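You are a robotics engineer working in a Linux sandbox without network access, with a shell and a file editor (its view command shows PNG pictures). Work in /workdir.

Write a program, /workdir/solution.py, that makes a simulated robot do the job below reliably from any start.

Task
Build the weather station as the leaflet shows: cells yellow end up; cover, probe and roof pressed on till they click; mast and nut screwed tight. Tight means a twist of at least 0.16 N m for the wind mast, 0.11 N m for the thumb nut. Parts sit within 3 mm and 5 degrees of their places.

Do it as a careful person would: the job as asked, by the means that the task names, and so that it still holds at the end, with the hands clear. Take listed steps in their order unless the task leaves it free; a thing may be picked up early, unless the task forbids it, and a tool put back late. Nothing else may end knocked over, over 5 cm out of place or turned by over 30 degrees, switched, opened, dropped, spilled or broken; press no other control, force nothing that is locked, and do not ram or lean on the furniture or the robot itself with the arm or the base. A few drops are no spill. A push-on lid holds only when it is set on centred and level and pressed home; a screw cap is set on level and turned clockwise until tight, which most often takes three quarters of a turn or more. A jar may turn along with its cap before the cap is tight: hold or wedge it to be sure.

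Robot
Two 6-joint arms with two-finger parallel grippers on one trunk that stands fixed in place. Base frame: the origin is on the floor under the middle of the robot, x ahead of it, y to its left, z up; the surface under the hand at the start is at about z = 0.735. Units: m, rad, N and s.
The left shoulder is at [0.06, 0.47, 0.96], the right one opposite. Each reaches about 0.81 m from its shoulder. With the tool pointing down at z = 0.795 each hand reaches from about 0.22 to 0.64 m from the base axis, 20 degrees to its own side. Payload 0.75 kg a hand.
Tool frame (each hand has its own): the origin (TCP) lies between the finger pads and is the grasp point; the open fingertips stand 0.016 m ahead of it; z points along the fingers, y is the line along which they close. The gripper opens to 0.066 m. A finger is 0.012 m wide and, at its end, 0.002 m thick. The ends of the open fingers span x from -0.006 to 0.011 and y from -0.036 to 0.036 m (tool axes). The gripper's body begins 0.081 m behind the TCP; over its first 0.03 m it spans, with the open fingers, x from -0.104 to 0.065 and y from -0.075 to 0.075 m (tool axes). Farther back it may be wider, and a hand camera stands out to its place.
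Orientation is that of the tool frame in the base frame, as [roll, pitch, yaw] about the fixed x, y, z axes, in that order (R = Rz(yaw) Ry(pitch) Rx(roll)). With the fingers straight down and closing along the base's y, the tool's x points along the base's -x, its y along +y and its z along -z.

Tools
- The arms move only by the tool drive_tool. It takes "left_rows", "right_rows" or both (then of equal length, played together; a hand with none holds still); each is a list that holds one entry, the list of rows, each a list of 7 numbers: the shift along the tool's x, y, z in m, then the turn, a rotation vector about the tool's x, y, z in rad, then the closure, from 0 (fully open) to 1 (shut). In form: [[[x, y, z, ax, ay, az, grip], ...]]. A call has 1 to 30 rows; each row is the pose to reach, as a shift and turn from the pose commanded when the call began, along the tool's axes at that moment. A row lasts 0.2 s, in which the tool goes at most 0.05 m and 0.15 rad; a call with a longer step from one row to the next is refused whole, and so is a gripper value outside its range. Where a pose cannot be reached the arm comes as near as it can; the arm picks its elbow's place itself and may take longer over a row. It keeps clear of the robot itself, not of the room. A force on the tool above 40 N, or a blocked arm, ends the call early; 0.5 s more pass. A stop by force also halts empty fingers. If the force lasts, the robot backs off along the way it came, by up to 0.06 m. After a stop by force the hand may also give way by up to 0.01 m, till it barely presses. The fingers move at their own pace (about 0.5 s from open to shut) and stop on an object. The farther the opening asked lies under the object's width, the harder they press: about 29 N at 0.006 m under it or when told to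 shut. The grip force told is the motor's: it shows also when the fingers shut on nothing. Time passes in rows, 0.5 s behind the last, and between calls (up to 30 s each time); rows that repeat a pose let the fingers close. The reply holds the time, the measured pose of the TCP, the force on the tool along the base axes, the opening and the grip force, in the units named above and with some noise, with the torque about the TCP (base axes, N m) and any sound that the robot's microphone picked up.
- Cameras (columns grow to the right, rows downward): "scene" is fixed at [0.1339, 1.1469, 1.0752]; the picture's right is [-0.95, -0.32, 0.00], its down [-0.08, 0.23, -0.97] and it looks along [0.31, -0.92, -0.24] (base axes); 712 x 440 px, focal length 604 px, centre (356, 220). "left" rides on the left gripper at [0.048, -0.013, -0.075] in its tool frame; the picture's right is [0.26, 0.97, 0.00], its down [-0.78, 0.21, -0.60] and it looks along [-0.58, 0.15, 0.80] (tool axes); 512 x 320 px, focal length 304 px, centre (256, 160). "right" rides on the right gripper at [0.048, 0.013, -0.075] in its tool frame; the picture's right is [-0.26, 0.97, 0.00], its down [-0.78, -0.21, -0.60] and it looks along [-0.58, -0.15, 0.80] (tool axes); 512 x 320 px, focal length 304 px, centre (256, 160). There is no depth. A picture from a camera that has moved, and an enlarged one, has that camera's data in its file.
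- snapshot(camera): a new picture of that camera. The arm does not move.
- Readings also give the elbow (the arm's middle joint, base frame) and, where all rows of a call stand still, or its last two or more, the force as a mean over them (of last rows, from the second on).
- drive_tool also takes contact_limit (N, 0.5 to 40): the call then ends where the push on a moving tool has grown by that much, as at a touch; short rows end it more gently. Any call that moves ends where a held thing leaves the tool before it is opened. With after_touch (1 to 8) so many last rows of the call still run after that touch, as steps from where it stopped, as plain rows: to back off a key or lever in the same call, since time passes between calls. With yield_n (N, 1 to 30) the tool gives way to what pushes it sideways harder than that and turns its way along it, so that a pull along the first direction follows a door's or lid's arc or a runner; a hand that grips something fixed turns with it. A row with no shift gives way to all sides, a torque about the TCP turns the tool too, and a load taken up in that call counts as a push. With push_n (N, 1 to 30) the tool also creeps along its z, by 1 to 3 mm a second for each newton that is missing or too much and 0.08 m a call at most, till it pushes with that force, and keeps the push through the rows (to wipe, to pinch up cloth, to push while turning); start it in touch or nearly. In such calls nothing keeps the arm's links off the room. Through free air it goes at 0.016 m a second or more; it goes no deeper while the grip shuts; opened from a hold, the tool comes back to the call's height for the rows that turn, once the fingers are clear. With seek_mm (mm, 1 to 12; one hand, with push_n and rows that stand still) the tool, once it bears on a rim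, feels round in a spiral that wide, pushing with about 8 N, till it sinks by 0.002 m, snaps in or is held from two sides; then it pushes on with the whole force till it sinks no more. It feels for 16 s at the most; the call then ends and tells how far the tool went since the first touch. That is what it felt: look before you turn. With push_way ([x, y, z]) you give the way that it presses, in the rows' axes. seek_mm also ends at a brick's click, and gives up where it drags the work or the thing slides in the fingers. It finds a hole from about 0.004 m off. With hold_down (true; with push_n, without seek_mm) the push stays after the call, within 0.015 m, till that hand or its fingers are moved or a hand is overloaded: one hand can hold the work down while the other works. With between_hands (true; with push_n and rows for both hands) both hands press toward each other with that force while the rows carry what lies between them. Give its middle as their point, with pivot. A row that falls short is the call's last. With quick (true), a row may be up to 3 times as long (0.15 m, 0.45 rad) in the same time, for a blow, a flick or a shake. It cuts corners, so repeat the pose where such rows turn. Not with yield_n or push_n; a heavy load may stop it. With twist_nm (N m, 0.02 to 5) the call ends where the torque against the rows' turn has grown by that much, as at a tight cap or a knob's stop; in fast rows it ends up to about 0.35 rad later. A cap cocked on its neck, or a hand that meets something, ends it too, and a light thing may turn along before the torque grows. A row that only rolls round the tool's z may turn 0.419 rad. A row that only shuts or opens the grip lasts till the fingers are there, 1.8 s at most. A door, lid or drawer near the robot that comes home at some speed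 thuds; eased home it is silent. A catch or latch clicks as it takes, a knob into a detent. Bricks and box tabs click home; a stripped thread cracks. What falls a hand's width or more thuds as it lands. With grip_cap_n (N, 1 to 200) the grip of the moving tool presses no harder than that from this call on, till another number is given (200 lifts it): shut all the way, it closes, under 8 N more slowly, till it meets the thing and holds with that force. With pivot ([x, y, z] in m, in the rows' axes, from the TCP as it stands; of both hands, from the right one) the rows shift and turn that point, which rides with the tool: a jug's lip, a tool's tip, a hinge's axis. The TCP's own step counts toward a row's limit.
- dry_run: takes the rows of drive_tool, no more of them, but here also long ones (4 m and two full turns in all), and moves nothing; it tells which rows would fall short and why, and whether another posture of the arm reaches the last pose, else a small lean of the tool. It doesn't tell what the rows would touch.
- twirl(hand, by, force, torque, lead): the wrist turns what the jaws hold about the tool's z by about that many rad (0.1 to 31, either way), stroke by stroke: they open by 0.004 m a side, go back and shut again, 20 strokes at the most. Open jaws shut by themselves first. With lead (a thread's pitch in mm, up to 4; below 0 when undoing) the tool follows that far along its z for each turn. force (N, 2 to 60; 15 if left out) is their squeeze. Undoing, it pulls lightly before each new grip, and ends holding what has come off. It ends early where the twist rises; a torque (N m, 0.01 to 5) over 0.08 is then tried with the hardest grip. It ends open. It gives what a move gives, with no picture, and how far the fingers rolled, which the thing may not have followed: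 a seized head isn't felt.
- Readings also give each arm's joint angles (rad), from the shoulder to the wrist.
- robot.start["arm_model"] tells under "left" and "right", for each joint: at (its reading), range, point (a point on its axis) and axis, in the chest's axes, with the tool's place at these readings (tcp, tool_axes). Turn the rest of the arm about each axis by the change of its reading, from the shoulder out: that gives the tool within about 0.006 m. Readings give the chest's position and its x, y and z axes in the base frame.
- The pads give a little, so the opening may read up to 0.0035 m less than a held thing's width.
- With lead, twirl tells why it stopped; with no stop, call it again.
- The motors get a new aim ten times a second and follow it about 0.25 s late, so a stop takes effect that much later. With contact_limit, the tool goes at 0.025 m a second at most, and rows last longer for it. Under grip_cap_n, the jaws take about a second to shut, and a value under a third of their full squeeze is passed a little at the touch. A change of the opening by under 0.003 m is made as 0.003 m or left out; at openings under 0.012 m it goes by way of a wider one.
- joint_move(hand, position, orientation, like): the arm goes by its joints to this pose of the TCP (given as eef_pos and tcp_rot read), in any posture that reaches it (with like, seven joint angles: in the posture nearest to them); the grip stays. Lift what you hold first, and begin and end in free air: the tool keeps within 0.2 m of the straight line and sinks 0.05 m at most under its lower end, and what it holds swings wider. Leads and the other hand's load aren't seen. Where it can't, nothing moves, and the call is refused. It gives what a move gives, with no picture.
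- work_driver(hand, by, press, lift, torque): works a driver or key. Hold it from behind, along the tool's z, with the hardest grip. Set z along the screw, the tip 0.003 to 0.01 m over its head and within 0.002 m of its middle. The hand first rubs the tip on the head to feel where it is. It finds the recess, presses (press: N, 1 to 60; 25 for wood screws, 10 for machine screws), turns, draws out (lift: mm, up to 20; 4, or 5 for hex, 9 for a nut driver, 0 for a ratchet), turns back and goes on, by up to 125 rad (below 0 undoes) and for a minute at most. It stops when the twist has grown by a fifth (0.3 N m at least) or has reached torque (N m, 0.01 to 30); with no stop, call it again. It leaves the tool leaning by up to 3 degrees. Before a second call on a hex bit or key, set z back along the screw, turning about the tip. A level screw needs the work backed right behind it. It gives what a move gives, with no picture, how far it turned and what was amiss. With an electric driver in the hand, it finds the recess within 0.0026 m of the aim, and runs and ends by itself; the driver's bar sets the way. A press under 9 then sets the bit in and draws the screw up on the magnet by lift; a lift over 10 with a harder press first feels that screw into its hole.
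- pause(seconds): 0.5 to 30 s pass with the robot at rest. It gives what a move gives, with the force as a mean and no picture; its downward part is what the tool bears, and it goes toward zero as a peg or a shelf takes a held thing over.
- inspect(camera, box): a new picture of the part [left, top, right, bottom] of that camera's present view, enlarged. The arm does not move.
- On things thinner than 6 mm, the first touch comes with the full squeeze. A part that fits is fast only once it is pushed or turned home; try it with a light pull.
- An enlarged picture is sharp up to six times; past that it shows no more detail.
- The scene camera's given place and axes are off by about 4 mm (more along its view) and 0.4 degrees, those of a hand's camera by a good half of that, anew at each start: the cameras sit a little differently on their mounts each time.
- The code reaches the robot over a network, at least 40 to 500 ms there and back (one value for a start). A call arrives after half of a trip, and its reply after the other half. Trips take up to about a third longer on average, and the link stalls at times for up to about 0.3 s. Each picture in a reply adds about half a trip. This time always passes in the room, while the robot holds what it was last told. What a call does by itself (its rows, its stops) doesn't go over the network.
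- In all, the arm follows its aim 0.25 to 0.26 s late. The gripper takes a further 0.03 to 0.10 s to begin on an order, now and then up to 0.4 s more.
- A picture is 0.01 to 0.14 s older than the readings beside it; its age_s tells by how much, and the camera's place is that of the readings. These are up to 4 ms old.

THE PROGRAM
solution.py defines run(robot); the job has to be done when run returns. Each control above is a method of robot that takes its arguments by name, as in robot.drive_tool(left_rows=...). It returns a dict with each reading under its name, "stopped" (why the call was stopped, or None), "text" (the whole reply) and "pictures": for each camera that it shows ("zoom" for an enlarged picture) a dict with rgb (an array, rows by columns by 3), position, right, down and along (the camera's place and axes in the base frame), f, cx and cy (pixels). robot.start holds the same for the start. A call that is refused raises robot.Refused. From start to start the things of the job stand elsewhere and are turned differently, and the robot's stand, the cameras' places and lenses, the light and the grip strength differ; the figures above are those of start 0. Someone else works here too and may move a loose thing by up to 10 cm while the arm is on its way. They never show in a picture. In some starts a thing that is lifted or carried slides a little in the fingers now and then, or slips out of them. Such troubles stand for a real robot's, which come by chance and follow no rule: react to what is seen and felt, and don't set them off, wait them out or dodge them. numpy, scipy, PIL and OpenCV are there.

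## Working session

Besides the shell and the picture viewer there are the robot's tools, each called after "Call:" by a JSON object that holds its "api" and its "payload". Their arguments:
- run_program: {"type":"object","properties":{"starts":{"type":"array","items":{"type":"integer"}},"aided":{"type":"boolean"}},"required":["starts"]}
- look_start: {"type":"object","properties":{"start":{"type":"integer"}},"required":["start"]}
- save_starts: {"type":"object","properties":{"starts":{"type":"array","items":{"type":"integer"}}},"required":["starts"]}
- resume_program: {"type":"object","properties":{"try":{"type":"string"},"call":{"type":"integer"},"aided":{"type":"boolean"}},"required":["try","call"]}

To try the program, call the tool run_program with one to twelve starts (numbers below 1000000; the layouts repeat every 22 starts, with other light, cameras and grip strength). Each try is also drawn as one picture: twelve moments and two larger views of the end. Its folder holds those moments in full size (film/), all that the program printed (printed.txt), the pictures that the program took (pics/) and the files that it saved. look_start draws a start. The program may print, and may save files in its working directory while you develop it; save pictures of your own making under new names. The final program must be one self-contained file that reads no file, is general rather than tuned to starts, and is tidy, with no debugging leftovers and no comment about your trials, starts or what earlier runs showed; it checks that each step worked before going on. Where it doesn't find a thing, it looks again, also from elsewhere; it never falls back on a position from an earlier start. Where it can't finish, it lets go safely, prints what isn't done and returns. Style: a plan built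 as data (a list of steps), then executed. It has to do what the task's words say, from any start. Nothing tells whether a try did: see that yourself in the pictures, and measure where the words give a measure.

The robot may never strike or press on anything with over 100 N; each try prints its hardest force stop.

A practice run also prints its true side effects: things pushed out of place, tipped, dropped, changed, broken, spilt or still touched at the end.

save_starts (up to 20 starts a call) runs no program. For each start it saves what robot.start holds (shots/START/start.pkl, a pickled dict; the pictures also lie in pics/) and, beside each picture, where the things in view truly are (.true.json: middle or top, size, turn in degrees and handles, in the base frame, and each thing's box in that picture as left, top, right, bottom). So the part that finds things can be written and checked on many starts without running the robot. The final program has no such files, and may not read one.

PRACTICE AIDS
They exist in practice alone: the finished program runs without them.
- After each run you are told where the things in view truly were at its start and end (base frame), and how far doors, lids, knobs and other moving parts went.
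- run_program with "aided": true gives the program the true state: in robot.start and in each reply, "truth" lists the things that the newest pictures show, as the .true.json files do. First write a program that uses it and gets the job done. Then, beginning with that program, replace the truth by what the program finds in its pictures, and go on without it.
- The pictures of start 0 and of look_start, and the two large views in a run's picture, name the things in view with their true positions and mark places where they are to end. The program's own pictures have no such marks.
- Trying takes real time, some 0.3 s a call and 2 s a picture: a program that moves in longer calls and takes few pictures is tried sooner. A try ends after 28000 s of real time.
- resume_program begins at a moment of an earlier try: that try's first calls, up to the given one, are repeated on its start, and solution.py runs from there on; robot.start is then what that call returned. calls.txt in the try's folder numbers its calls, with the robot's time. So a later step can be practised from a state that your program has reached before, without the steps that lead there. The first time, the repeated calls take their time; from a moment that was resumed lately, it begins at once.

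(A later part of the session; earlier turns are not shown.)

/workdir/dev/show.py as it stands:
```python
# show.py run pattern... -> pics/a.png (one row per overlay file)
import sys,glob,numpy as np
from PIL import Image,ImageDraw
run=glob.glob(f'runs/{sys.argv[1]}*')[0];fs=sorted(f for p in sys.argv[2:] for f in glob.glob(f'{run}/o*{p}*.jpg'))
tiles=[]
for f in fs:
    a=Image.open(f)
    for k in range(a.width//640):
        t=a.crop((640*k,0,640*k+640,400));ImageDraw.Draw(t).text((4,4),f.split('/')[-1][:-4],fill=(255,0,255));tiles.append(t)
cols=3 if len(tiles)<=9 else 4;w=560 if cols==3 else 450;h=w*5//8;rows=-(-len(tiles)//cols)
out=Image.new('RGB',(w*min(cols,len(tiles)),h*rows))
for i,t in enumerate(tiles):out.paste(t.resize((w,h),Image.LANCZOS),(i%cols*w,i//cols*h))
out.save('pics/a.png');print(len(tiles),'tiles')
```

```bash
cd /workdir; cat src/h_grasp.py; cat src/i_bench.py
```

```text
# ------------------------------------------------------------ choosing grasps

PAD = np.array([3.5, 0, 9]) * MM        # the point between the pads that is set on a part's axis
TIP_HEIGHT, BACK_OFF, LIFT, JAW_PLAY, REGRASP_COST = 2 * MM, 45 * MM, 30 * MM, 12 * MM, 3.0
WIDEST_SWEEP, TOP_GAP = 125 * DEG, 4
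TILTS = (0, 10, 20, 28, 35, 40, 44, 48, 51, 54, 57, 61, 66, 73, 80, 90, 100)
# Where a part may be held: the jaws' span and the height of the fingers' lowest corner on it (mm),
# and, if it is not round there, the azimuth from which the hand comes.  With no span, shut fingers press on it.
GRIPS = {
    "cell": [(14, 36, None)], "cover": [(27.4, 36, 0), (46.6, 36, 90)], "probe": [(13.6, 34, None)],
    "louvre": [(52, 2, None)], "roof": [(52, 2, None)], "tube": [(34, 42, None)], "funnel": [(52, 21, None)],
    "mast": [(18, 70, None)], "rotor": [(21.6, 20, None)], "ring": [(22, 2, None)], "vane": [(22, 14, None)],
    "nut": [(26, 2.5, None)], "mast collar": [(27.6, 13, None)],
} | {f"{kind} top": [(0, SHAPES[kind].height / MM + TOP_GAP, None)] for kind in ("cell", "cover", "probe", "roof")}
# The same for lying parts, with heights from their axis; then the place along that axis,
# and whether the jaws close on the part's ends.
LYING_GRIPS = {
    "cell": [(14, -5, None, 24, False), (47.6, -5, None, 23.8, True)],
    "cover": [(46.6, 0, 90, 27.5, False), (27.4, 6, 0, 27.5, False), (55, 3, 90, 27.5, True), (55, 13, 0, 27.5, True)],
    "probe": [(13.6, -4.8, None, 36, False)], "tube": [(34, -7, None, 35, False)], "mast": [(18, -6, None, 60, False)],
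}


@dataclass(frozen=True)
class Style:
    """A way to hold a part, whatever its turn about its own axis; lengths in mm."""
    tilt: float
    roll: float
    span: float
    low: float
    azimuth: float
    along: float = None
    endwise: bool = False

    @property
    def opening(self):
        return min(self.span * MM + JAW_PLAY, FULL_OPENING) if self.span else 0.0

    def grip(self):
        """The hand's pose in the part's frame, at azimuth zero."""
        height = self.low + 5.3 * abs(math.sin(self.tilt)) + 6 * abs(math.cos(self.tilt))
        grip = pose((0, 0, height * MM), pointing(0, self.tilt, self.roll)) @ pose(-PAD)
        if self.along is None:
            return grip
        return pose((0, 0, self.along * MM), rot_y(90 * DEG) @ rot_z(90 * DEG * self.endwise)) @ grip

    @property
    def azimuths(self):
        if self.azimuth is None:
            return np.arange(0, 1 if self.endwise else 360, 7.5) * DEG
        return self.azimuth * DEG + np.array([0, math.pi])


@functools.cache
def styles(spot):
    ways = list(itertools.product(TILTS, GRIPS[spot]))
    ways += itertools.product(range(-56, 57, 7), LYING_GRIPS.get(spot, ()))
    return [Style(tilt * DEG, roll, *grip) for tilt, grip in ways for roll in (0, math.pi)]


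@functools.cache
def grips(spot):
    """All poses of the hand in a part's frame, and the number of each one's style."""
    found = [(pose(rotation=rot_z(azimuth)) @ style.grip, number)
             for number, style in enumerate(styles(spot)) for azimuth in style.azimuths]
    return tuple(np.array(column) for column in zip(*found))


@dataclass
class Hold:
    """A hand's pose in a part's frame, and the shift along its own axes by which it gets clear of the part."""
    cost: float
    arm: Arm = None
    style: Style = None
    grip: np.ndarray = None
    away: np.ndarray = None


def strain(q):
    """A cost that grows toward the joints' limits and the singular postures."""
    room = np.maximum(np.minimum(q - JOINT_LOW, JOINT_HIGH - q), 0)
    return np.exp(-room / [0.1, 0.1, 0.17, 0.1, 0.13, 0.1]) @ [1.5, 1.5, 4, 1.5, 3, 1.5]


def ground_lift(hands, openings, mat):
    """How far each of these poses has to be raised to keep the fingertips off the ground."""
    tips = np.vstack([piece.points for piece in hand_shape(0).solids[:2]])
    outward = np.repeat([[0, 0.5, 0], [0, -0.5, 0]], len(tips) // 2, 0)
    tips = np.concatenate([tips + outward * (openings - less)[:, None, None] for less in (0, JAW_PLAY)], 1)
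    heights = heights_over_ground(tips @ hands[:, :3, :3].transpose(0, 2, 1) + hands[:, None, :3, 3], mat)
    return np.maximum(TIP_HEIGHT - heights.min(1), 0)


class Site:
    """A pose at which a part is taken or set down, with the best hold there for each arm and style.

    `rise` is the way straight up from there, and `sweep` the turn that a screw needs before it is let go.
    With `spins`, the part may come to stand there turned any way about its axis.  `spot` names other GRIPS
    than the part's usual ones.
    """

    def __init__(self, thing, rooms, rise=LIFT, sweep=0.0, spins=False, spot=None):
        self.thing, self.rooms, self.rise, self.sweep, self.spins = thing, rooms, rise, sweep, spins
        self.styles, self.holds = styles(spot or thing.kind), {}
        T, (local, numbers) = thing.T, grips(spot or thing.kind)
        hands = (T if thing.kind == "cover" else T @ pose(rotation=rot_z(heading(T[2, :2])))) @ local
        level = (np.abs(hands[:, 2, 1]) < 0.3) & (hands[:, 2, 2] < -0.25)
        self.hands, self.numbers = hands[level], numbers[level]
        self.costs = np.full((len(rooms), len(self.styles)), math.inf)      # too low, until checked
        for row, arm in zip(self.costs, rooms):
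            costs, numbers, *_ = self.options(arm, self.hands, self.numbers)
            np.minimum.at(row, numbers, costs)

    def swept(self, hands, share=1.0):
        return turned(np.eye(4), -share * self.sweep * self.thing.T[:3, 2], self.thing.T[:3, 3]) @ hands

    def options(self, arm, hands, numbers):
        """The holds within the arm's range: costs, style numbers, poses, ways out and the joint angles passed."""
        near = arm.in_range(arm.joints(hands))
        hands, numbers = hands[near], numbers[near]
        opening, fuss = np.array([(s.opening, 0.3 * bool(s.roll) + s.endwise) for s in self.styles])[numbers].T
        lift = ground_lift(hands, opening, self.rooms[arm].mat)
        hands = shifted(hands, lift[:, None] * UP)
        last, found = self.swept(hands), []
        poses = [hands, shifted(hands, UP * self.rise), shifted(hands, UP * self.rise / 2)]
        poses += [self.swept(hands, 0.5), last] if self.sweep else []
        slant = 2 * (hands[:, 2, 2] + 1) + (hands[:, 2, 1] / 0.2) ** 2 + fuss
        for back, up, extra in ((BACK_OFF, 0, 0), (0, LIFT, 0.3), (1.7 * BACK_OFF, 0, 0.4)):
            away = up * UP - back * last[:, :3, 2]
            paths = arm.joints(np.stack(poses + [shifted(last, away / 2), shifted(last, away)], 1))
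            good = arm.in_range(paths).all(1) & (np.ptp(paths, axis=1).max(1) < 1 + 2 * self.sweep) & (lift < 5 * MM)
            idle = np.clip(1 - (paths[:, 2, 1] - paths[:, 1, 1]) / (0.25 * self.rise), 0, 3)    # a shoulder at rest sticks
            costs = slant + extra + idle + (strain(paths[:, 0]) + strain(paths).max(1)) / 2
            away = np.einsum("ni,nij->nj", away, last[:, :3, :3])
            found.append([column[good] for column in (costs, numbers, hands, away, paths)])
        return [np.concatenate(column) for column in zip(*found)]

    def fits(self, hand, style, away):
        """Whether the fingers can get to the part and close on it without meeting the rest of it."""
        tests = [(1, 0.0, 4 * MM)]
        if not (self.spins and self.thing.kind in ("rotor", "vane")):
            tests += [(0, (style.span + 4) * MM, 0.2 * MM)] + [(share, style.opening, 2 * MM) for share in (0, 0.3, 0.6)]
        return all(hand_shape(round(width / MM)).distance(
            apply(inv(hand @ pose(share * away)) @ self.thing.T, self.thing.shape.skin)).min() > margin
            for share, width, margin in tests)

    def best(self, arm, style, hands):
        """The cheapest hold, among these poses of the hand, that is within reach and clear."""
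        room, best = self.rooms[arm], Hold(math.inf)
        options = zip(*self.options(arm, hands, np.full(len(hands), self.styles.index(style))))
        for cost, _, hand, away, path in sorted(options, key=lambda option: option[0]):
            spare = 10 * MM if cost < best.cost else 0
            for q in path:
                spare = room.spare(q, style.opening, spare, low=True) if spare > 0 else 0
            cost += 2.5 * (1 - spare / (10 * MM)) ** 2
            if spare > 0 and cost < best.cost and self.fits(self.swept(hand), style, away) \
                    and room.spare(path[-1], 0, 3 * MM) >= 3 * MM:
                best = Hold(cost, arm, style, inv(self.thing.T) @ hand, away)
        return best

    def check(self, key):
        """Works out one entry of the costs in full; tells whether that was still to do."""
        if key in self.holds:
            return False
        side, number = divmod(key, len(self.styles))
        self.holds[key] = self.best(list(self.rooms)[side], self.styles[number], self.hands[self.numbers == number])
        self.costs.flat[key] = self.holds[key].cost
        return True


def cheapest_way(start, goal, stages):
    """The cheapest way to carry a part to its goal, if need be by way of stages: its cost and its legs.

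    A leg is the hold that takes the part, and the site that it goes to.
    """
    sites = [start, goal] + stages
    while True:
        costs = np.array([site.costs.ravel() for site in sites])
        rests = [np.where(np.arange(len(sites)) == 1, 0, math.inf)]
        for _ in range(3):
            via = (costs + (costs + rests[-1][:, None]).min(0)).min(1) + REGRASP_COST
            rests.append(np.r_[math.inf, 0, via[2:]])
        here, legs, total = 0, [], (costs[0] + costs + rests[-1][:, None]).min()
        while here != 1 and total < math.inf:
            following, key = divmod(int(np.argmin(costs[here] + costs + rests.pop()[:, None])), costs.shape[1])
            legs.append((sites[here], sites[following], key))
            here = following
        ends = [(site, key) for *pair, key in legs for site in pair]
        if not any(site.check(key) for site, key in ends[:1] + ends[::-1]):
            return total, [(a.holds[key], b) for a, b, key in legs]


def first_leg(start, goal, stages):
    cost, legs = cheapest_way(start, goal, [])
    if cost > REGRASP_COST + 2:
        cost, legs = cheapest_way(start, goal, stages())
    if not legs:
        raise Trouble(f"no hand can bring the {start.thing.kind} to its place")
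    return legs[0]


def best_hold(site):
    _, legs = cheapest_way(site, site, [])
    if not legs:
        raise Trouble(f"no hand can get at the {site.thing.kind}")
    return legs[0][0]


def widest_sweep(site):
    """The hold from which a hand can go farthest round a standing part, and the two ends of that way."""
    step, axis, ways = 3 * DEG, site.thing.T[:3, 3], []

    def longest(free):
        labels, count = ndimage.label(free)
        return max((np.flatnonzero(labels == k + 1) for k in range(count)), key=len, default=np.zeros(0, int))

    def worth(style, run):
        return min(len(run) * step, WIDEST_SWEEP) - 0.5 * style.tilt - 0.2 * bool(style.roll)

    for arm, style in itertools.product(site.rooms, site.styles):
        azimuths = heading(axis - arm.shoulder) + np.arange(-30, 31) * step
        hands = np.array([pose(axis, rot_z(azimuth)) for azimuth in azimuths]) @ style.grip
        qs = arm.joints(hands)
        free = arm.in_range(qs) & (strain(qs) < 1.6) & (np.abs(np.gradient(qs, axis=0)).max(1) < 3 * step)
        if style.along is None and style.tilt < 70 * DEG:
            ways.append((worth(style, longest(free)), arm, style, hands, qs, free))
    best = -math.inf, None
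    for bound, arm, style, hands, qs, free in sorted(ways, key=lambda way: -way[0]):
        if bound > best[0]:
            run = longest([ok and site.rooms[arm].spare(q, style.opening, 2 * MM) >= 2 * MM for ok, q in zip(free, qs)])
            if len(run) > 3 and worth(style, run) > best[0]:
                for k in run[len(run) // 2], run[-2], run[1]:
                    hold = site.best(arm, style, hands[k:k + 1])
                    if hold.arm:
                        best = worth(style, run), (hold, *np.clip((run[[-1, 0]] - k) * step, -WIDEST_SWEEP, WIDEST_SWEEP))
                        break
    if best[1] is None:
        raise Trouble(f"no hand can turn the {site.thing.kind}")
    return best[1]


# --------------------------------------------------------- knowing the bench

# Poses of a hand for the survey: x, y to its own side, z, azimuth, tilt, roll.
SURVEY = [(.25, .48, 1.05, 15, -18, 0), (.34, .42, 1.07, 60, -8, 0), (.37, .52, 1.07, 0, 0, 0),
          (.50, .44, 1.05, 65, 0, 0), (.50, .52, 1.05, 0, 5, 0), (.55, .58, 1.02, 0, 0, 85),
          (.55, .42, 1.03, 0, 15, 45), (.44, .36, 1.07, -30, 15, 0), (.38, .46, 1.03, -90, 0, 0),
          (.25, .30, 1.05, 10, -20, 0), (.25, .06, 1.04, 0, -16, 0), (.36, .20, 1.08, 0, 0, -45),
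          (.48, .22, 1.05, -25, 10, 0), (.54, .24, 1.01, -60, 25, -30), (.50, .12, 1.03, -10, 28, 0),
          (.44, .10, 1.08, 20, 20, 30), (.36, .06, 1.05, 0, 0, 0), (.42, .00, 1.02, -45, 25, -45),
          (.40, .22, 1.00, -80, 20, -50), (.50, .34, 1.00, 0, 0, 100)]
PARKED, JITTER = (.25, .45, 1.08, 0, 0, 0), np.array([0.03, 0.03, 0.005, 15, 4, 15])
SPINS = {"rotor": range(12, 120, 12), "vane": range(12, 360, 12)}      # turns that these may take on the mast
# Neighbourhoods in which a part may be set down to be taken anew, and how: tip about x and y, number of yaws.
STAGING = [(0.36, 0.0), (0.40, 0.20), (0.40, -0.20), (0.42, 0.42), (0.42, -0.42)]
STAGE_RESTS = {kind: [(0, 0, 1)] for kind in RESTS} | {
    "cell": [(0, 0, 1), (0, 90, 12)], "cover": [(0, 0, 9), (90, 0, 12), (0, 90, 12)], "probe": [(0, 90, 12)],
    "tube": [(0, 0, 1), (0, 90, 12)], "funnel": [(0, 0, 1), (0, 59, 12)], "mast": [(0, 94, 12)],
    "nut": [(0, 0, 1), (0, 90, 12)]}


def posture(arm, x, y, z, azimuth, tilt, roll):
    R = pointing(arm.side * azimuth * DEG, tilt * DEG, arm.side * roll * DEG)
    return arm.joints(pose((x, arm.side * y, z), R))


class Bench:
    """The two arms, and what is known of the things before them."""

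    def __init__(self, robot):
        self.arms = [Arm(robot, name) for name in HANDS]
        self.arms[0].other, self.arms[1].other = self.arms[::-1]
        self.chance, self.surveyed = np.random.default_rng(0), False
        self.mat = self.base = None
        self.fixtures, self.loose, self.built = [], [], []

    def things(self, *without):
        return [thing for thing in [self.base] + self.fixtures + self.built + self.loose if thing not in without]

    def scene(self, viewer):
        """All that may show in a picture of this arm's camera, but for its own fingers."""
        return self.things() + viewer.other.body()

    def room(self, arm, *without, alone=False):
        things = self.things(arm.load, *without)
        things += [thing.at(thing.T @ pose(rotation=rot_z(turn * DEG))) for thing in things
                   if thing in self.built for turn in SPINS.get(thing.kind, ())[1::2]]
        return Room(arm, self.mat, things, None if alone else arm.other)

    def rooms(self, thing):
        """For each arm, what it has to keep clear of when it handles this part."""
        return {arm: self.room(arm, thing, alone=True) for arm in self.arms}

    # Moving about

    def try_going(self, arm, q):
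        """Takes an arm round all that is known to these joint angles; tells whether there was a way."""
        path = self.room(arm).route(q, self.chance) if self.base else [q]
        if path:
            arm.follow([via for via in path for _ in range(2)], 0.7 if arm.load else 1.0)
        return bool(path)

    def go(self, arm, q):
        if not (self.try_going(arm, q) or self.park(arm.other) and self.try_going(arm, q)):
            raise Trouble(f"the {arm.name} arm finds no free way")

    def park(self, arm):
        """Takes an empty hand out of the way; tells whether it is there."""
        q = posture(arm, *PARKED)
        parked = not arm.load and (np.abs(arm.q - q).max() < 0.1 or self.try_going(arm, q))
        if parked and arm.drift > MOST_DRIFT:
            arm.rebase()
        return parked

    # Looking

    def survey(self):
        """Each hand in turn takes pictures of its half of the table, from other places each time."""
        views = []
        for arm in self.arms:
            self.park(arm.other)
            self.park(arm)
            arm.open_to(FULL_OPENING)
            for place in np.array(SURVEY):
                q = posture(arm, *place + self.chance.uniform(-1, 1, 6) * JITTER * self.surveyed)
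                if self.try_going(arm, q if arm.in_range(q) else posture(arm, *place)):
                    views.append(arm.look())
        self.surveyed = True
        return views

    def get_bearings(self, views):
        """Calibrates the arms, so that the mat comes out level and at its known height."""
        for arm in self.arms:
            own = [view for view in views if view.arm is arm]
            seat_camera(arm, own)
            arm.gain[:] = balance(own)
            for view in own:
                arm.finish(view)
        tracks = find_tracks(views)
        calibrate(self.arms, views, tracks)
        mat = find_mat(views)
        levelling = turned(np.eye(4), swing(mat.T[:3, 2], UP), mat.T[:3, 3])
        calibrate(self.arms, views, tracks, shifted(levelling, UP * (TABLE_HEIGHT + MAT_THICKNESS - mat.T[2, 3])))

    def find_station(self, views):
        """Finds the mat and the base; what has been built goes with the base."""
        mat = find_mat(views)
        base = find_base(views, mat, [thing.at(inv(self.base.T) @ thing.T) for thing in self.built])
        for thing in self.built:
            thing.T = base.T @ inv(self.base.T) @ thing.T
        self.mat, self.base = mat, base
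        self.fixtures = [Thing(kind, mat.T) for kind in HOLDERS + ["leaflet"]]

    def take_stock(self, wanted):
        """Finds the loose parts, given as a count by kind; if any is missing, it looks a second time."""
        views = self.survey()
        if self.base is None:
            self.get_bearings(views)
        self.find_station(views)
        self.loose = search(wanted, views, self.mat, self.things(*self.loose))
        missing = wanted - collections.Counter(thing.kind for thing in self.loose)
        if missing:
            self.loose += search(missing, views + self.survey(), self.mat, self.things())
        note("stock", len(self.loose), dict(missing), [(t.kind, round(t.rating, 2)) for t in self.loose if t.rating < 0.5])

    def viewpoints(self, arm, ball, points, elevation, side):
        """Joint angles from which the camera sees these points in a ball (middle, radius), the best first.

        The best are near and at about this elevation; if a level direction is given, they look along or against it.
        """
        middle, radius = ball
        target, scene = Thing("ball", pose(middle), Shape(block("black", *[(-radius / MM, radius / MM)] * 3))), self.scene(arm)
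        distances = 0.165 + radius + np.array([0, 0.05, 0.11, 0.18, 0.26])
        mounts = np.array([pose((0, 0, -d), rot_z(roll)) for d in distances for roll in (0, -0.6, 0.6)]) @ inv(arm.true_mount)
        rated, here = [], arm.q
        for azimuth, rise in itertools.product(np.arange(0, 360, 12) * DEG, np.array([14, 22, 31, 41, 52, 64, 80]) * DEG):
            axes = rot_z(azimuth) @ rot_y(math.pi / 2 + rise) @ rot_z(-math.pi / 2)
            qs = arm.joints(pose(middle, axes) @ mounts)
            if arm.in_range(qs).any():
                eye, unhidden = middle - distances[1] * axes[:, 2], np.ones(len(points), bool)
                for piece, T in in_line(eye, target, scene):
                    origin, local = apply(inv(T), eye), apply(inv(T), points)
                    unhidden &= (piece.entry(origin, local - origin) > 0.98) | (piece.distance(local) < MM)
                worth = 5 * unhidden.mean() - ((rise - elevation) / 0.5) ** 2 - 4 * np.repeat(distances, 3) \
                    - 0.4 * strain(qs) - 0.12 * np.abs(qs - here).max(1) + self.chance.normal(0, 0.08)
                worth += 0 if side is None else 4 * min(abs(side @ axes[:, 2]), 0.8)
                rated += [item for item in zip(worth, qs) if arm.in_range(item[1])]
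        return [q for _, q in sorted(rated, key=lambda item: -item[0])]

    def go_to_see(self, arm, ball, points, elevation, side=None):
        """Takes the camera to the best free viewpoint; returns the level direction across its line of sight."""
        if arm.width < FULL_OPENING - 4 * MM:
            arm.open_to(FULL_OPENING)
        room = self.room(arm)
        free = (q for q in self.viewpoints(arm, ball, points, elevation, side)
                if room.spare(q, FULL_OPENING, 20 * MM) >= 20 * MM)
        for q in itertools.islice(free, 4):
            if self.try_going(arm, q):
                return unit(np.cross(ball[0] - (arm.hand @ arm.true_mount)[:3, 3], UP))
        raise Trouble(f"the {arm.name} camera finds no place to look from")

    def views_of(self, arm, ball, points, elevation, side=None):
        """Two enlarged pictures of a ball, from different sides."""
        views = []
        for _ in range(2):
            side = self.go_to_see(arm, ball, points, elevation, side)
            views.append(arm.look(*ball))
        return views

    # Places to set things down

    def stages(self, thing, rooms):
        """Sites on free ground at which this part would rest."""
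        others = [t for t in self.things(thing) if t.kind != "leaflet"]
        tree = cKDTree(np.vstack([apply(t.T, t.shape.skin)[:, :2] for t in others]))
        grid = np.array(list(itertools.product(np.arange(0.30, 0.56, 0.01), np.arange(-0.55, 0.56, 0.01))))
        local = apply(inv(self.mat.T), np.c_[grid, np.zeros(len(grid))])
        inside = (self.mat.shape.points[:, :2].max(0) - np.abs(local[:, :2])).min(1)
        free = tree.query(grid)[0] - thing.shape.radius
        usable = (free > 12 * MM) & (np.abs(inside) > min(thing.shape.radius, 45 * MM) + 10 * MM)
        sites = []
        for zone in STAGING:
            worth = np.where(usable, np.minimum(free, 0.07) - 0.25 * np.linalg.norm(grid - zone, axis=1), -1)
            k = np.argmax(worth)
            place = np.r_[grid[k], self.mat.T[2, 3] - (MAT_THICKNESS if inside[k] < 0 else 0)]
            for about_x, about_y, steps in STAGE_RESTS[thing.kind] if usable[k] else ():
                for yaw in np.arange(steps) * 2 * math.pi / steps:
                    R = rot_z(yaw) @ rot_y(about_y * DEG) @ rot_x(about_x * DEG)
                    sites.append(Site(thing.at(resting(thing.kind, R, place)), rooms, spins=True))
        return sites
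```

```bash
cd /workdir; cat dev/t_r.py; cat dev/t_parts.py; cat dev/build.py; cat dev/harness.py 2>/dev/null; cat dev/x_common.py; grep -vE "swoop|  low" runs/038_start2/log.txt | cut -c1-220 | tail -90
```

```text
def run(robot):
    b=begin(robot)
    try:
        step=PLAN[11];b.placed=b.built[-1]
        for k in range(3):
            if b.advance(step):break
        b.withdraw(step)
    except Exception: say(traceback.format_exc());print(traceback.format_exc()[-300:])
def run(robot): drive(robot,[PLAN[k] for k in (11,12,13,14,15)])
# usage: build.py tail.py [checkpoint.pkl]   |  build.py final
import sys,glob,base64,zlib
s=''.join(open(f).read() for f in sorted(glob.glob('src/*.py')))
if sys.argv[1]!='final':
    ck=base64.b64encode(zlib.compress(open(sys.argv[2],'rb').read())).decode() if len(sys.argv)>2 else ''
    s+=open('dev/harness.py').read()+open('dev/x_common.py').read()+f'CK={ck!r}\n'+open(sys.argv[1]).read()
compile(s,'solution.py','exec');open('solution.py','w').write(s);print(len(s.splitlines()),'lines')


# ==== dev harness
import pickle,base64,time,sys,zlib,traceback
from PIL import Image
np.set_printoptions(suppress=True,precision=2,linewidth=200)
WANT=collections.Counter(cell=2,cover=1,probe=1,louvre=4,roof=1,tube=1,funnel=1,mast=1,rotor=1,ring=1,vane=1,nut=1)
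class Proxy:
    def __init__(s,robot,n=0): s._r=robot;s.n=n;s.clock=0;s.start=robot.start;s.Refused=robot.Refused;s.log=open('log.txt','w',buffering=1)
    def __getattr__(s,name):
        f=getattr(s._r,name)
        def call(**k):
            s.n+=1;r=s.last=f(**k);s.clock=r.get('clock',s.clock)
            if name not in('snapshot','inspect'):
                extra=[l for l in r['text'].split('\n') if not l.startswith(('clock','left_','right_','chest','left joints','right joints','stops so far'))]
                o={a:b for a,b in k.items() if not a.endswith('_rows')}
                if extra or r.get('stopped'): say(f'  [{s.n}] {o}',r.get('stopped'),' | '.join(extra)[:400])
            return r
        return call
PX=None
def say(*a):
    t=' '.join(f'{x:.2f}' if isinstance(x,float) else str(x) for x in a)
    if PX: PX.log.write(t+'\n')
    else: print(t)
note=say
def mm(v): return np.round(np.asarray(v)*1e3,1)
def d6(A,B): d=difference(A,B);return f'{mm(d[:3])}mm {np.round(d[3:]/DEG,1)}deg'
def state(b):
    ths=[b.mat,b.base]+b.fixtures+b.built+b.loose
    ix=lambda t:None if t is None else ths.index(t)
    return dict(things=[(t.kind,t.T,{k:v for k,v in t.__dict__.items() if k not in('kind','T','shape')}) for t in ths],fix=[ix(t) for t in b.fixtures],built=[ix(t) for t in b.built],loose=[ix(t) for t in b.loose],
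      arms=[{k:(ix(v) if k=='load' else v) for k,v in a.__dict__.items() if k not in('robot','other','engaged')} for a in b.arms],n=PX.n if PX else 0)
def restore(s,robot,cls=None):
    cls=cls or globals().get('Builder',Bench);b=cls.__new__(cls);ths=[Thing(k,T) for k,T,_ in s['things']]
    for t,(_,_,e) in zip(ths,s['things']): t.__dict__.update(e)
    b.mat,b.base=ths[:2];b.fixtures,b.built,b.loose=[[ths[i] for i in s[k]] for k in('fix','built','loose')];b.chance=np.random.default_rng(0);b.arms=[]
    for d in s['arms']:
        a=Arm.__new__(Arm);a.clicked=a.adrift=False;a.engaged=None;a.drift=99;a.__dict__.update(d);a.adopt(np.r_[a.errors,np.zeros(17)][:17]);a.robot=robot;a.load=None if d['load'] is None else ths[d['load']];b.arms.append(a)
    b.arms[0].other,b.arms[1].other=b.arms[::-1];b.placed=None;b.fast=b.upset=b.stale=False;b.surveyed=True;b.mishaps=(Trouble,robot.Refused) if robot else Trouble
    return b
def checkpoint(b,tag=''):
    pickle.dump(state(b),open(f'ck{PX.n}.pkl','wb'));say(f'== checkpoint {PX.n} {tag} real={time.time()-T0:.0f} cpu={time.process_time():.0f} sim={PX.clock:.0f}')
T0=time.time()
def overlay(v,ths,scene,g=.65):
    im=(255*(np.clip(v.rgb*v.gain,0,255)/255.)**g).astype(np.uint8)
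    for th in ths:
        if v.depth(th.middle)<.03:continue
        P,N,I=outline(v,th,in_line(v.eye,th,scene),70 if th.kind!='base' else 300)
        for u in v.project(P): cv2.circle(im,(int(u[0]*16-8),int(u[1]*16-8)),14,(0,255,0) if th is ths[0] else (255,0,255),-1,shift=4)
    return im
def keep(tag,views,ths,scene):
    ims=[cv2.resize(overlay(v,ths,scene),(640,400),interpolation=cv2.INTER_AREA) for v in views]
    Image.fromarray(np.hstack(ims)).save(f'o{PX.n:04d}_{tag}.jpg',quality=88)
    pickle.dump(([(cv2.imencode('.png',v.rgb)[1],v.f,v.centre,v.T,np.packbits(v.free),v.gain) for v in views],[(t.kind,t.T,round(t.shape.solids[0].points[:,1].min()*2e3) if t.kind=='hand' else None) for t in ths+[t for t in scene if t not in ths]],len(ths)),open(f'o{PX.n:04d}_{tag}.pkl','wb'))
def begin(robot):
    global PX
    if CK:
        s=pickle.loads(zlib.decompress(base64.b64decode(CK)));PX=Proxy(robot,s['n']);b=restore(s,PX)
        for a in b.arms:
            old=a.read;a.take(robot.start);say('resumed',a.name,d6(old,a.read),mm(a.width))
            if not a.load: a.rebase()
        return b
    PX=Proxy(robot);return Builder(PX)
MOTION=[];WAYS=[]
_play=Arm.play
def _logged(self,aims,**o):
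    r=_play(self,aims,**o)
    with open('motion.pkl','ab') as f:pickle.dump((PX.n,self.name,self.shoulder,self.aim,self.read,self.force,self.torque,self.width),f)
    return r
Arm.play=_logged
import os
START=int(os.getcwd().split('start')[-1]) if 'start' in os.getcwd() else -1
_stock=Bench.take_stock
def _kept_stock(self,wanted):
    _stock(self,wanted);checkpoint(self,'stock')
Bench.take_stock=_kept_stock
def drive(robot,steps):
    b=begin(robot)
    try:
        for step in steps:
            say('#### step',PLAN.index(step),step.part)
            if not b.carry_out(step): say('GAVE UP',step.part);print('GAVE UP',step.part);break
            checkpoint(b,'done '+step.part)
        else: say('ALL DONE');print('ALL DONE')
        b.withdraw(step)
    except Exception: say(traceback.format_exc());print(traceback.format_exc()[-600:])
resumed left [ 0.2 -0.2  0.2]mm [ 0.1  0.  -0. ]deg 65.90
resumed right [-0.2 -0.1  0.1]mm [0. 0. 0.]deg 29.80
  track (0.75, 105) base [ 0.  -0.1 -0.1]mm [ 0.  -0.   0.2]deg host [ 0.  -0.1 -0.1]mm [ 0.  -0.   0.2]deg
check mast 0.72 [0.72 0.69 0.47] [-0.6 -0.1  1. ] 0.06
wind mast left 20.00 60.00 -60.00 0.00
pre (0.8775510204081632, 43) 0.88 [-0.4 -0.2 -0.1]mm [ 0. -0.  0.]deg
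  sight (0.8225806451612904, 51) 0.82 [ 0.8 -0.1  0.1]
  idle [-1.6 -1.1 -1.8] 0.10 [ 1.3  2.6 -1.7]
  sight (0.875, 56) 0.88 [-0.1 -0.4  0.2]
  idle [-0.4 -0.3 -0.8] -0.06 [ 2.5  0.6 -2. ]
  sight (0.8307692307692308, 54) 0.83 [-0.1  0.6  0.1]
  idle [ 0.3  0.1 -1.5] 0.08 [0.8 0.4 1.2]
  sight (0.828125, 53) 0.83 [-0.1 -2.2 -0. ]
  STROKE 1 0.12   a=-120 0.07 miss [-0.8  0.9 -0.5] end [-0.7 -1.1 -0.4] 16.70 h 0.40
  sight (0.84375, 54) 0.84 [-0.5 -0.1  0. ]
  [160] {'twist_nm': 0.12} stopped in row 7 (left hand): the torque grew by the amount asked; the commanded pose is now the measured one stopped in row 7 (left hand): the torque grew by the amount asked; the commanded po
  STROKE 2 0.12 STOP FIRM a=-35 -0.13 miss [ 0.2 -0.8  1.1] end [-0.3  3.1 -0.3] 16.70 h 0.40
  sight (0.84375, 54) 0.84 [-0.1 -0.4  0. ]
  [166] {'twist_nm': np.float64(0.12)} stopped in row 7 (left hand): the torque grew by the amount asked; the commanded pose is now the measured one stopped in row 7 (left hand): the torque grew by the amount asked; the 
  STROKE 3 0.12 STOP FIRM a=-31 -0.16 miss [ 1.2 -0.1 -0.1] end [-0.2  3.2 -0.8] 16.70 h 0.40
  sight (0.9365079365079365, 59) 0.94 [0.5 0.4 0.1]
  [172] {'twist_nm': np.float64(0.16)} stopped in row 8 (left hand): the torque grew by the amount asked; the commanded pose is now the measured one stopped in row 8 (left hand): the torque grew by the amount asked; the 
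  STROKE 4 0.16 STOP FIRM a=-40 -0.18 miss [ 0.8 -0.2  1.3] end [-0.6  2.5 -0.4] 16.70 h 0.50
  sight (0.8412698412698413, 53) 0.84 [ 0.3 -0.   0.2]
  STROKE 5 0.20   a=-120 0.08 miss [-0.4  0.2 -0.3] end [-0.9 -1.2 -0.3] 16.70 h 0.60
  sight (0.8125, 52) 0.81 [0.3 0.9 0.1]
  STROKE 6 0.20   a=-120 0.05 miss [-0.6  0.6  0.3] end [-1.7 -2.6 -0.4] 16.70 h 0.70
  sight (0.8571428571428571, 54) 0.86 [-0.1 -1.1  0.1]
  STROKE 7 0.20   a=-120 0.05 miss [-0.5 -0.1 -1.7] end [-1.3 -2.1 -0.7] 16.70 h 0.80
  sight (0.921875, 59) 0.92 [ 0.3 -0.1  0.2]
  STROKE 8 0.20   a=-120 0.04 miss [-0.5  0.6 -0.6] end [-2.1 -2.  -0.4] 16.70 h 1.00
  sight (0.90625, 58) 0.91 [-0.4 -0.1  0.3]
  STROKE 9 0.20   a=-120 -0.01 miss [ 1.   1.2 -1.8] end [-1.4 -1.3 -0.6] 16.70 h 1.30
  sight (0.9354838709677419, 58) 0.94 [-0.1 -0.2  0.3]
  STROKE 10 0.20   a=-120 0.04 miss [-0.5  0.4  0.6] end [-1.4 -2.5 -0.5] 16.70 h 1.60
  sight (0.96875, 62) 0.97 [-0.2 -0.6  0.2]
  STROKE 11 0.20   a=-120 -0.13 miss [ 0.1 -0.1 -2. ] end [-0.4 -1.2 -0.5] 16.70 h 1.80
  sight (0.953125, 61) 0.95 [ 0.2 -0.7  0. ]
  STROKE 12 0.20   a=-120 0.06 miss [1.  0.3 0.2] end [-0.6 -1.1 -0.4] 16.70 h 1.90
  sight (0.9375, 60) 0.79 [ 0.1 -0.8 -0.2]
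  STROKE 13 0.20   a=-120 -0.10 miss [-1.9 -0.6  0.2] end [-0.6 -1.2 -0.6] 16.70 h 1.60
  sight (0.9841269841269841, 62) 0.98 [ 0.2 -1.  -0.1]
  STROKE 14 0.20  FIRM a=-119 0.25 miss [-1.2 -0.5  0.6] end [-1.1 -2.9 -0.6] 16.70 h 1.50
  sight (1.0, 62) 1.00 [-0.2 -4.3 -0. ]
  STROKE 15 0.24  FIRM a=-120 0.17 miss [0.6 3.1 0.3] end [-1.2 -3.1 -0.3] 16.50 h 1.50
  sight (0.9508196721311475, 58) 0.95 [-0.5  1.1 -0.1]
  idle [ 0.9 -1.7  4.7] 0.07 [-0.2 -0.1  0.7]
  sight (0.953125, 61) 0.95 [ 0.1  0.9 -0.2]
  STROKE 16 0.28  FIRM a=-120 0.18 miss [-0.1 -0.9  1.3] end [-1.6 -5.3 -0.4] 16.50 h 1.10
wind mast collar left 51.00 9.00 -12.00 1.10
pre (0.52, 26) 0.33 [0.1 0.3 0.3]mm [ 0. -0.  0.]deg
  sight (0.6285714285714286, 22) 0.30 [ 1.4 -3.6  0. ]
  idle [ 0.7  4.7 -1.2] 0.25 [ 2.5  3.1 -1.6]
  sight (0.5428571428571428, 19) 0.26 [-1.1 -1.1  0. ]
  idle [ 4.4  5.7 -1.2] 0.30 [ 3.6  4.  -1.2]
  sight (0.5428571428571428, 19) 0.27 [-1.2 -0.3 -0. ]
  idle [ 6.1  5.7 -0.5] 0.11 [ 3.6  4.6 -0.3]
  sight (0.3783783783783784, 14) 0.19 [-1.8 -0.2 -0. ]
Traceback (most recent call last):
  File "solution.py", line 2345, in run
    if b.advance(step):break
       ~~~~~~~~~^^^^^^
  File "solution.py", line 2218, in advance
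    self.fast = [self.wind(step, *stage) for stage in step.twists][-1]
                 ~~~~~~~~~^^^^^^^^^^^^^^
  File "solution.py", line 2159, in wind
    self.sight(arm)
    ~~~~~~~~~~^^^^^
  File "solution.py", line 2134, in sight
    raise Trouble(f"the {thing.kind} does not show between the fingers")
<run_path>.Trouble: the mast does not show between the fingers
```

```bash
cd /workdir; ls runs/038_start2 | head -40; python3 dev/show.py 038_start2 'pre_mast' 'sight_mast'; cat src/c_fit.py
```

```text
calls.txt
film
film.png
log.txt
motion.pkl
o0134_done_mast.jpg
o0134_done_mast.pkl
o0138_pre_mast.jpg
o0138_pre_mast.pkl
o0246_pre_mast.jpg
o0246_pre_mast.pkl
o0261_sight_mast.jpg
o0261_sight_mast.pkl
pics
printed.txt
solution.py
3 tiles


# ------------------------------------------------------- pictures and fitting

def sigmoid(x):
    return 0.5 + 0.5 * np.tanh(0.5 * x)


def likeness(rgb, colour):
    """How much balanced pixels look like a colour of the kit, from 0 to 1."""
    r, g, b = np.moveaxis(np.log(rgb + 6.0), -1, 0)
    light, warm = np.log(rgb.mean(-1) + 6.0), r - b
    if colour == "blue":
        return sigmoid((-warm - 0.35) / 0.09)
    if colour == "red":
        return sigmoid((r - g - 0.60) / 0.07)
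    if colour == "yellow":
        return sigmoid((g - b - 0.58) / 0.07) * sigmoid((0.42 - (r - g)) / 0.05)
    if colour == "mat":
        return sigmoid((r - g - 0.23) / 0.02) * sigmoid((0.5 - (r - g)) / 0.04) * sigmoid((warm - 0.5) / 0.05)
    if colour == "black":
        return sigmoid((math.log(68) - light) / 0.16) * sigmoid((0.5 - warm) / 0.1)
    if colour == "shade":
        return np.full(light.shape, 0.6)
    plain = sigmoid((0.21 - warm) / 0.05) * sigmoid((warm + 0.4) / 0.06)
    if colour == "white":
        return plain * sigmoid((light - math.log(115)) / 0.2)
    return plain * sigmoid((light - math.log(66)) / 0.16)


def contrast_cues(rgb, colour):
    """Measures that fall by about 1 where a part of this colour gives way to its background."""
    r, g, b = np.moveaxis(np.log(rgb + 6.0), -1, 0)
    light, warm = np.log(rgb.mean(-1) + 6.0), r - b
    return np.array({"blue": [-warm / 0.3], "red": [(r - g) / 0.25], "yellow": [(g - b) / 0.25],
                     "black": [-(light + 0.6 * warm) / 0.5], "shade": [-light / 0.25],
                     "white": [-abs(warm) / 0.15, light / 0.4], "grey": [-abs(warm) / 0.2, light / 0.7],
                     "mat": [(r - g) / 0.12, -light / 0.4]}[colour])


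class View:
    """A picture with its camera's pose, and the mask of what no hand hides."""

    def __init__(self, rgb, f, centre, T, arm=None, q=None):
        self.rgb, self.f, self.centre, self.T = np.asarray(rgb), f, np.asarray(centre, float), T
        self.arm, self.q = arm, q
        self.size = np.array(self.rgb.shape[1::-1])
        self.free = np.ones(self.rgb.shape[:2], bool)
        self.gain = np.ones(3, np.float32)

    @property
    def eye(self):
        return self.T[:3, 3]

    def project(self, points):
        local = (np.asarray(points) - self.T[:3, 3]) @ self.T[:3, :3]
        return local[..., :2] / np.maximum(local[..., 2:], 0.004) * self.f + self.centre

    def rays(self, pixels):
        return np.c_[(pixels - self.centre) / self.f, np.ones(len(pixels))] @ self.T[:3, :3].T

    def depth(self, points):
        return (np.asarray(points) - self.T[:3, 3]) @ self.T[:3, 2]

    def may_show(self, thing):
        depth = self.depth(thing.middle)
        return depth > 0.03 and (np.abs(self.project(thing.middle) - self.size / 2)
                                 < self.size / 2 + 1.3 * thing.shape.radius * self.f / depth).all()

    def shows(self, pixels):
        """Whether pixels lie in the picture, clear of the hands."""
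        inside = ((pixels >= 1) & (pixels < self.size - 1)).all(-1)
        u, v = np.moveaxis(np.clip(pixels, 0, self.size - 1).astype(int), -1, 0)
        return inside & self.free[v, u]

    def colours(self, pixels):
        """The balanced colours at a two-dimensional array of pixels."""
        return cv2.remap(self.rgb, (pixels - 0.5).astype(np.float32), None, cv2.INTER_LINEAR,
                         borderMode=cv2.BORDER_REPLICATE) * self.gain

    def cover(self, point_sets, grow=0):
        """The mask of the pixels that these convex point sets cover."""
        mask = np.zeros(self.free.shape, np.uint8)
        for points in point_sets:
            if self.depth(points).max() > 0.01:
                corners = np.clip(self.project(points) - 0.5, -30000, 30000) * 16
                cv2.fillConvexPoly(mask, cv2.convexHull(corners.astype(np.int32)), 1, shift=4)
        if grow:
            return cv2.distanceTransform(1 - mask, cv2.DIST_L2, 3) <= grow
        return mask > 0


def in_line(eye, thing, others):
    """The (piece, pose) pairs of other things that show close to this thing, as seen from a point."""
    sight, found = thing.middle - eye, []

    def close(middle, radius):
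        offset = middle - eye
        angle = math.acos(max(-1.0, min(1.0, unit(offset) @ unit(sight))))
        return angle < 1.1 * (radius / norm(offset) + thing.shape.radius / norm(sight))

    def carries_camera(other):
        return other.kind == "hand" and other.shape.distance(apply(inv(other.T), eye)) < 12 * MM

    for other in others:
        if other is not thing and close(other.middle, other.shape.radius) and not carries_camera(other):
            found += [(p, other.T) for p in other.shape.solids if close(apply(other.T, p.middle), p.radius)]
    return found


def outline(view, thing, around, count=90):
    """Points on the thing's visible contours: places, outward normals, piece numbers."""
    eye, shape, found = view.eye, thing.shape, []
    spacing = np.clip(6 * shape.radius * view.f / view.depth(thing.middle) / count, 2, 14)
    for number, piece in enumerate(shape.pieces):
        points = apply(thing.T, piece.points)
        if piece.facing is not None and unit(eye - points[0]) @ thing.T[:3, :3] @ piece.facing < 0.3:
            continue
        pixels = view.project(points)
        first = cv2.convexHull(pixels.astype(np.float32), returnPoints=False)[:, 0]
        second = np.roll(first, -1)
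        sides = pixels[second] - pixels[first]
        lengths = np.linalg.norm(sides, axis=1) + 1e-9
        ends = np.cumsum(lengths)
        along = np.arange(spacing / 2, ends[-1], spacing)
        k = np.searchsorted(ends, along)
        share = (1 - (ends[k] - along) / lengths[k])[:, None]
        found.append(np.c_[points[first[k]] * (1 - share) + points[second[k]] * share,
                           sides[k][:, ::-1] * [1, -1] / lengths[k, None], np.full(len(k), number)])
    found = np.vstack(found)
    found = found[view.shows(view.project(found[:, :3]))]
    places, normals, numbers = found[:, :3], found[:, 3:5], found[:, 5].astype(int)
    colours = np.array([p.colour for p in shape.pieces])[numbers]
    depth = view.depth(places)
    rays = view.rays(view.project(places) + normals * np.maximum(1.0, 0.3 * MM * view.f / depth)[:, None])
    visible = np.ones(len(places), bool)
    for piece, T in [(p, thing.T) for p in shape.solids] + around:
        entry = piece.entry((eye - T[:3, 3]) @ T[:3, :3], rays @ T[:3, :3])
        visible &= (entry > depth - 1.5 * MM) & ~(np.isfinite(entry) & (colours == piece.colour))
    return places[visible], normals[visible], numbers[visible]


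def find_edges(view, pixels, normals, colours, reach):
    """Searches along each normal for the edge of that colour: offsets in pixels, and weights."""
    step, side = max(0.5, reach / 12), 4
    count = math.ceil(reach / step) + side + 1
    offsets = np.arange(-count, count + 1) * step
    line = pixels[:, None] + offsets[None, :, None] * normals[:, None]
    across = normals[:, None, ::-1] * [1, -1] * step
    rgb = sum(view.colours(line + k * across) for k in (-1.5, 0, 1.5)) / 3
    level = np.sqrt(rgb + 8.0)
    level = np.concatenate([level, 1.5 * (level[..., :1] - level[..., 2:])], -1)
    slope = np.linalg.norm(ndimage.gaussian_filter1d(level, 1.0, axis=1, order=1), axis=2)
    fitting = np.full(slope.shape, 0.6)
    for colour in set(colours) - {"steel"}:
        smooth = ndimage.uniform_filter1d(rgb[colours == colour], 3, axis=1)
        cue, like = contrast_cues(smooth, colour), likeness(smooth, colour)
        drop = (np.roll(cue, side - 1, 2) - np.roll(cue, 1 - side, 2)).max(0).clip(0, 1)
        fitting[colours == colour] = drop * (0.35 + 0.65 * np.roll(like, side - 1, 1)) \
            * (1 - 0.7 * np.roll(like, 1 - side, 1))
    peak = (slope >= np.roll(slope, 1, 1)) & (slope >= np.roll(slope, -1, 1)) & (np.abs(offsets) <= reach)
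    clear = ndimage.minimum_filter1d(view.shows(line), 2 * side - 1, axis=1)
    strength = slope / (slope + 0.25) * fitting * peak * clear
    best = np.argmax(strength * np.exp(-0.5 * (offsets / reach) ** 2), 1).clip(1, len(offsets) - 2)
    rows = np.arange(len(best))
    a, b, c = (slope[rows, best + k] for k in (-1, 0, 1))
    fine = np.clip(0.5 * (a - c) / np.minimum(a - 2 * b + c, -1e-6), -0.5, 0.5)
    weight = strength[rows, best]
    return offsets[best] + fine * step, np.where(weight > 0.08, weight, 0.0)


def belief(thing, shift, turn, axes=np.eye(3)):
    """A prior for fit(): the present pose, with its spread along and about the given axes."""
    frame = np.kron(np.eye(2), axes)
    spread = np.r_[np.broadcast_to(shift, 3), np.broadcast_to(turn, 3)]
    return thing.T.copy(), frame @ np.diag(spread ** -2.0) @ frame.T


def fit(beliefs, views, scene=(), reaches=(3, 2, 1.2, 0.8), wobble=0.4 * MM, riders=()):
    """Moves things until their contours lie on the pictures' edges.

    `beliefs` maps each thing to its prior, `reaches` are the search widths in mm,
    and each picture may shift as a whole by about `wobble`.  The `riders` move with
    the first thing and lend it their contours.  Returns, for each thing, the share
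    of its contour points that found an edge, and their number.
    """
    things = list(beliefs)
    scene = things + [t for t in scene if t not in beliefs]
    members = list(enumerate(things)) + [(0, rider) for rider in riders]
    size, slips = 6 * len(things) + 2 * len(views), np.zeros((len(views), 2))
    for reach in np.array(reaches) * MM:
        terms = []
        for (i, thing), (j, view) in itertools.product(members, enumerate(views)):
            if not view.may_show(thing):
                continue
            places, normals, numbers = outline(view, thing, in_line(view.eye, thing, scene))
            if len(places) < 4:
                continue
            scale = view.f / view.depth(thing.middle)
            pixels, wide = view.project(places), max(reach * scale, 1.6)
            colours = np.array([p.colour for p in thing.shape.pieces])[numbers]
            offsets, weights = find_edges(view, pixels + slips[j] * scale, normals, colours, wide)
            back = np.c_[normals, -((pixels - view.centre) * normals).sum(1) / view.f] @ view.T[:3, :3].T
            back *= (view.f / view.depth(places))[:, None]
            J = np.zeros((len(places), size))
            J[:, 6 * i:6 * i + 6] = np.c_[back, np.cross(places - things[i].middle, back)]
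            J[:, size - 2 * len(views) + 2 * j:][:, :2] = normals * scale
            noise = math.hypot(0.3, 0.08 * MM * scale) * math.sqrt(max(1.0, len(places) / 12))
            terms.append((i, J, offsets, weights / noise ** 2, max(0.25 * wide, 0.6), scale))
        H0, g0 = np.zeros((size, size)), np.zeros(size)
        for i, thing in enumerate(things):
            T, stiffness = beliefs[thing]
            centre = pose(thing.shape.middle)
            H0[6 * i:6 * i + 6, 6 * i:6 * i + 6] = stiffness
            g0[6 * i:6 * i + 6] = stiffness @ difference(thing.T @ centre, T @ centre)
        rest = np.arange(6 * len(things), size)
        H0[rest, rest], g0[rest] = wobble ** -2, -slips.ravel() * wobble ** -2
        step = np.zeros(size)
        for soft in (4, 2, 1, 1, 1):
            H, g = H0.copy(), g0.copy()
            for _, J, offsets, weights, width, _ in terms:
                w = weights / (1 + ((offsets - J @ step) / (soft * width)) ** 2) ** 2
                H, g = H + J.T * w @ J, g + J.T * w @ offsets
            step = np.linalg.solve(H, g)
        for i, thing in members[::-1]:
            thing.T = shifted(turned(thing.T, step[6 * i + 3:6 * i + 6], things[i].middle), step[6 * i:6 * i + 3])
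        slips += step[rest].reshape(-1, 2)
    support = {}
    for i, thing in enumerate(things):
        hits = [(weights > 0) & (np.abs(offsets - J @ step) < max(0.9, 0.45 * MM * scale))
                for k, J, offsets, weights, _, scale in terms if k == i]
        hits = np.concatenate(hits) if hits else np.zeros(1, bool)
        support[thing] = float(hits.mean()), int(hits.sum())
    return support
```

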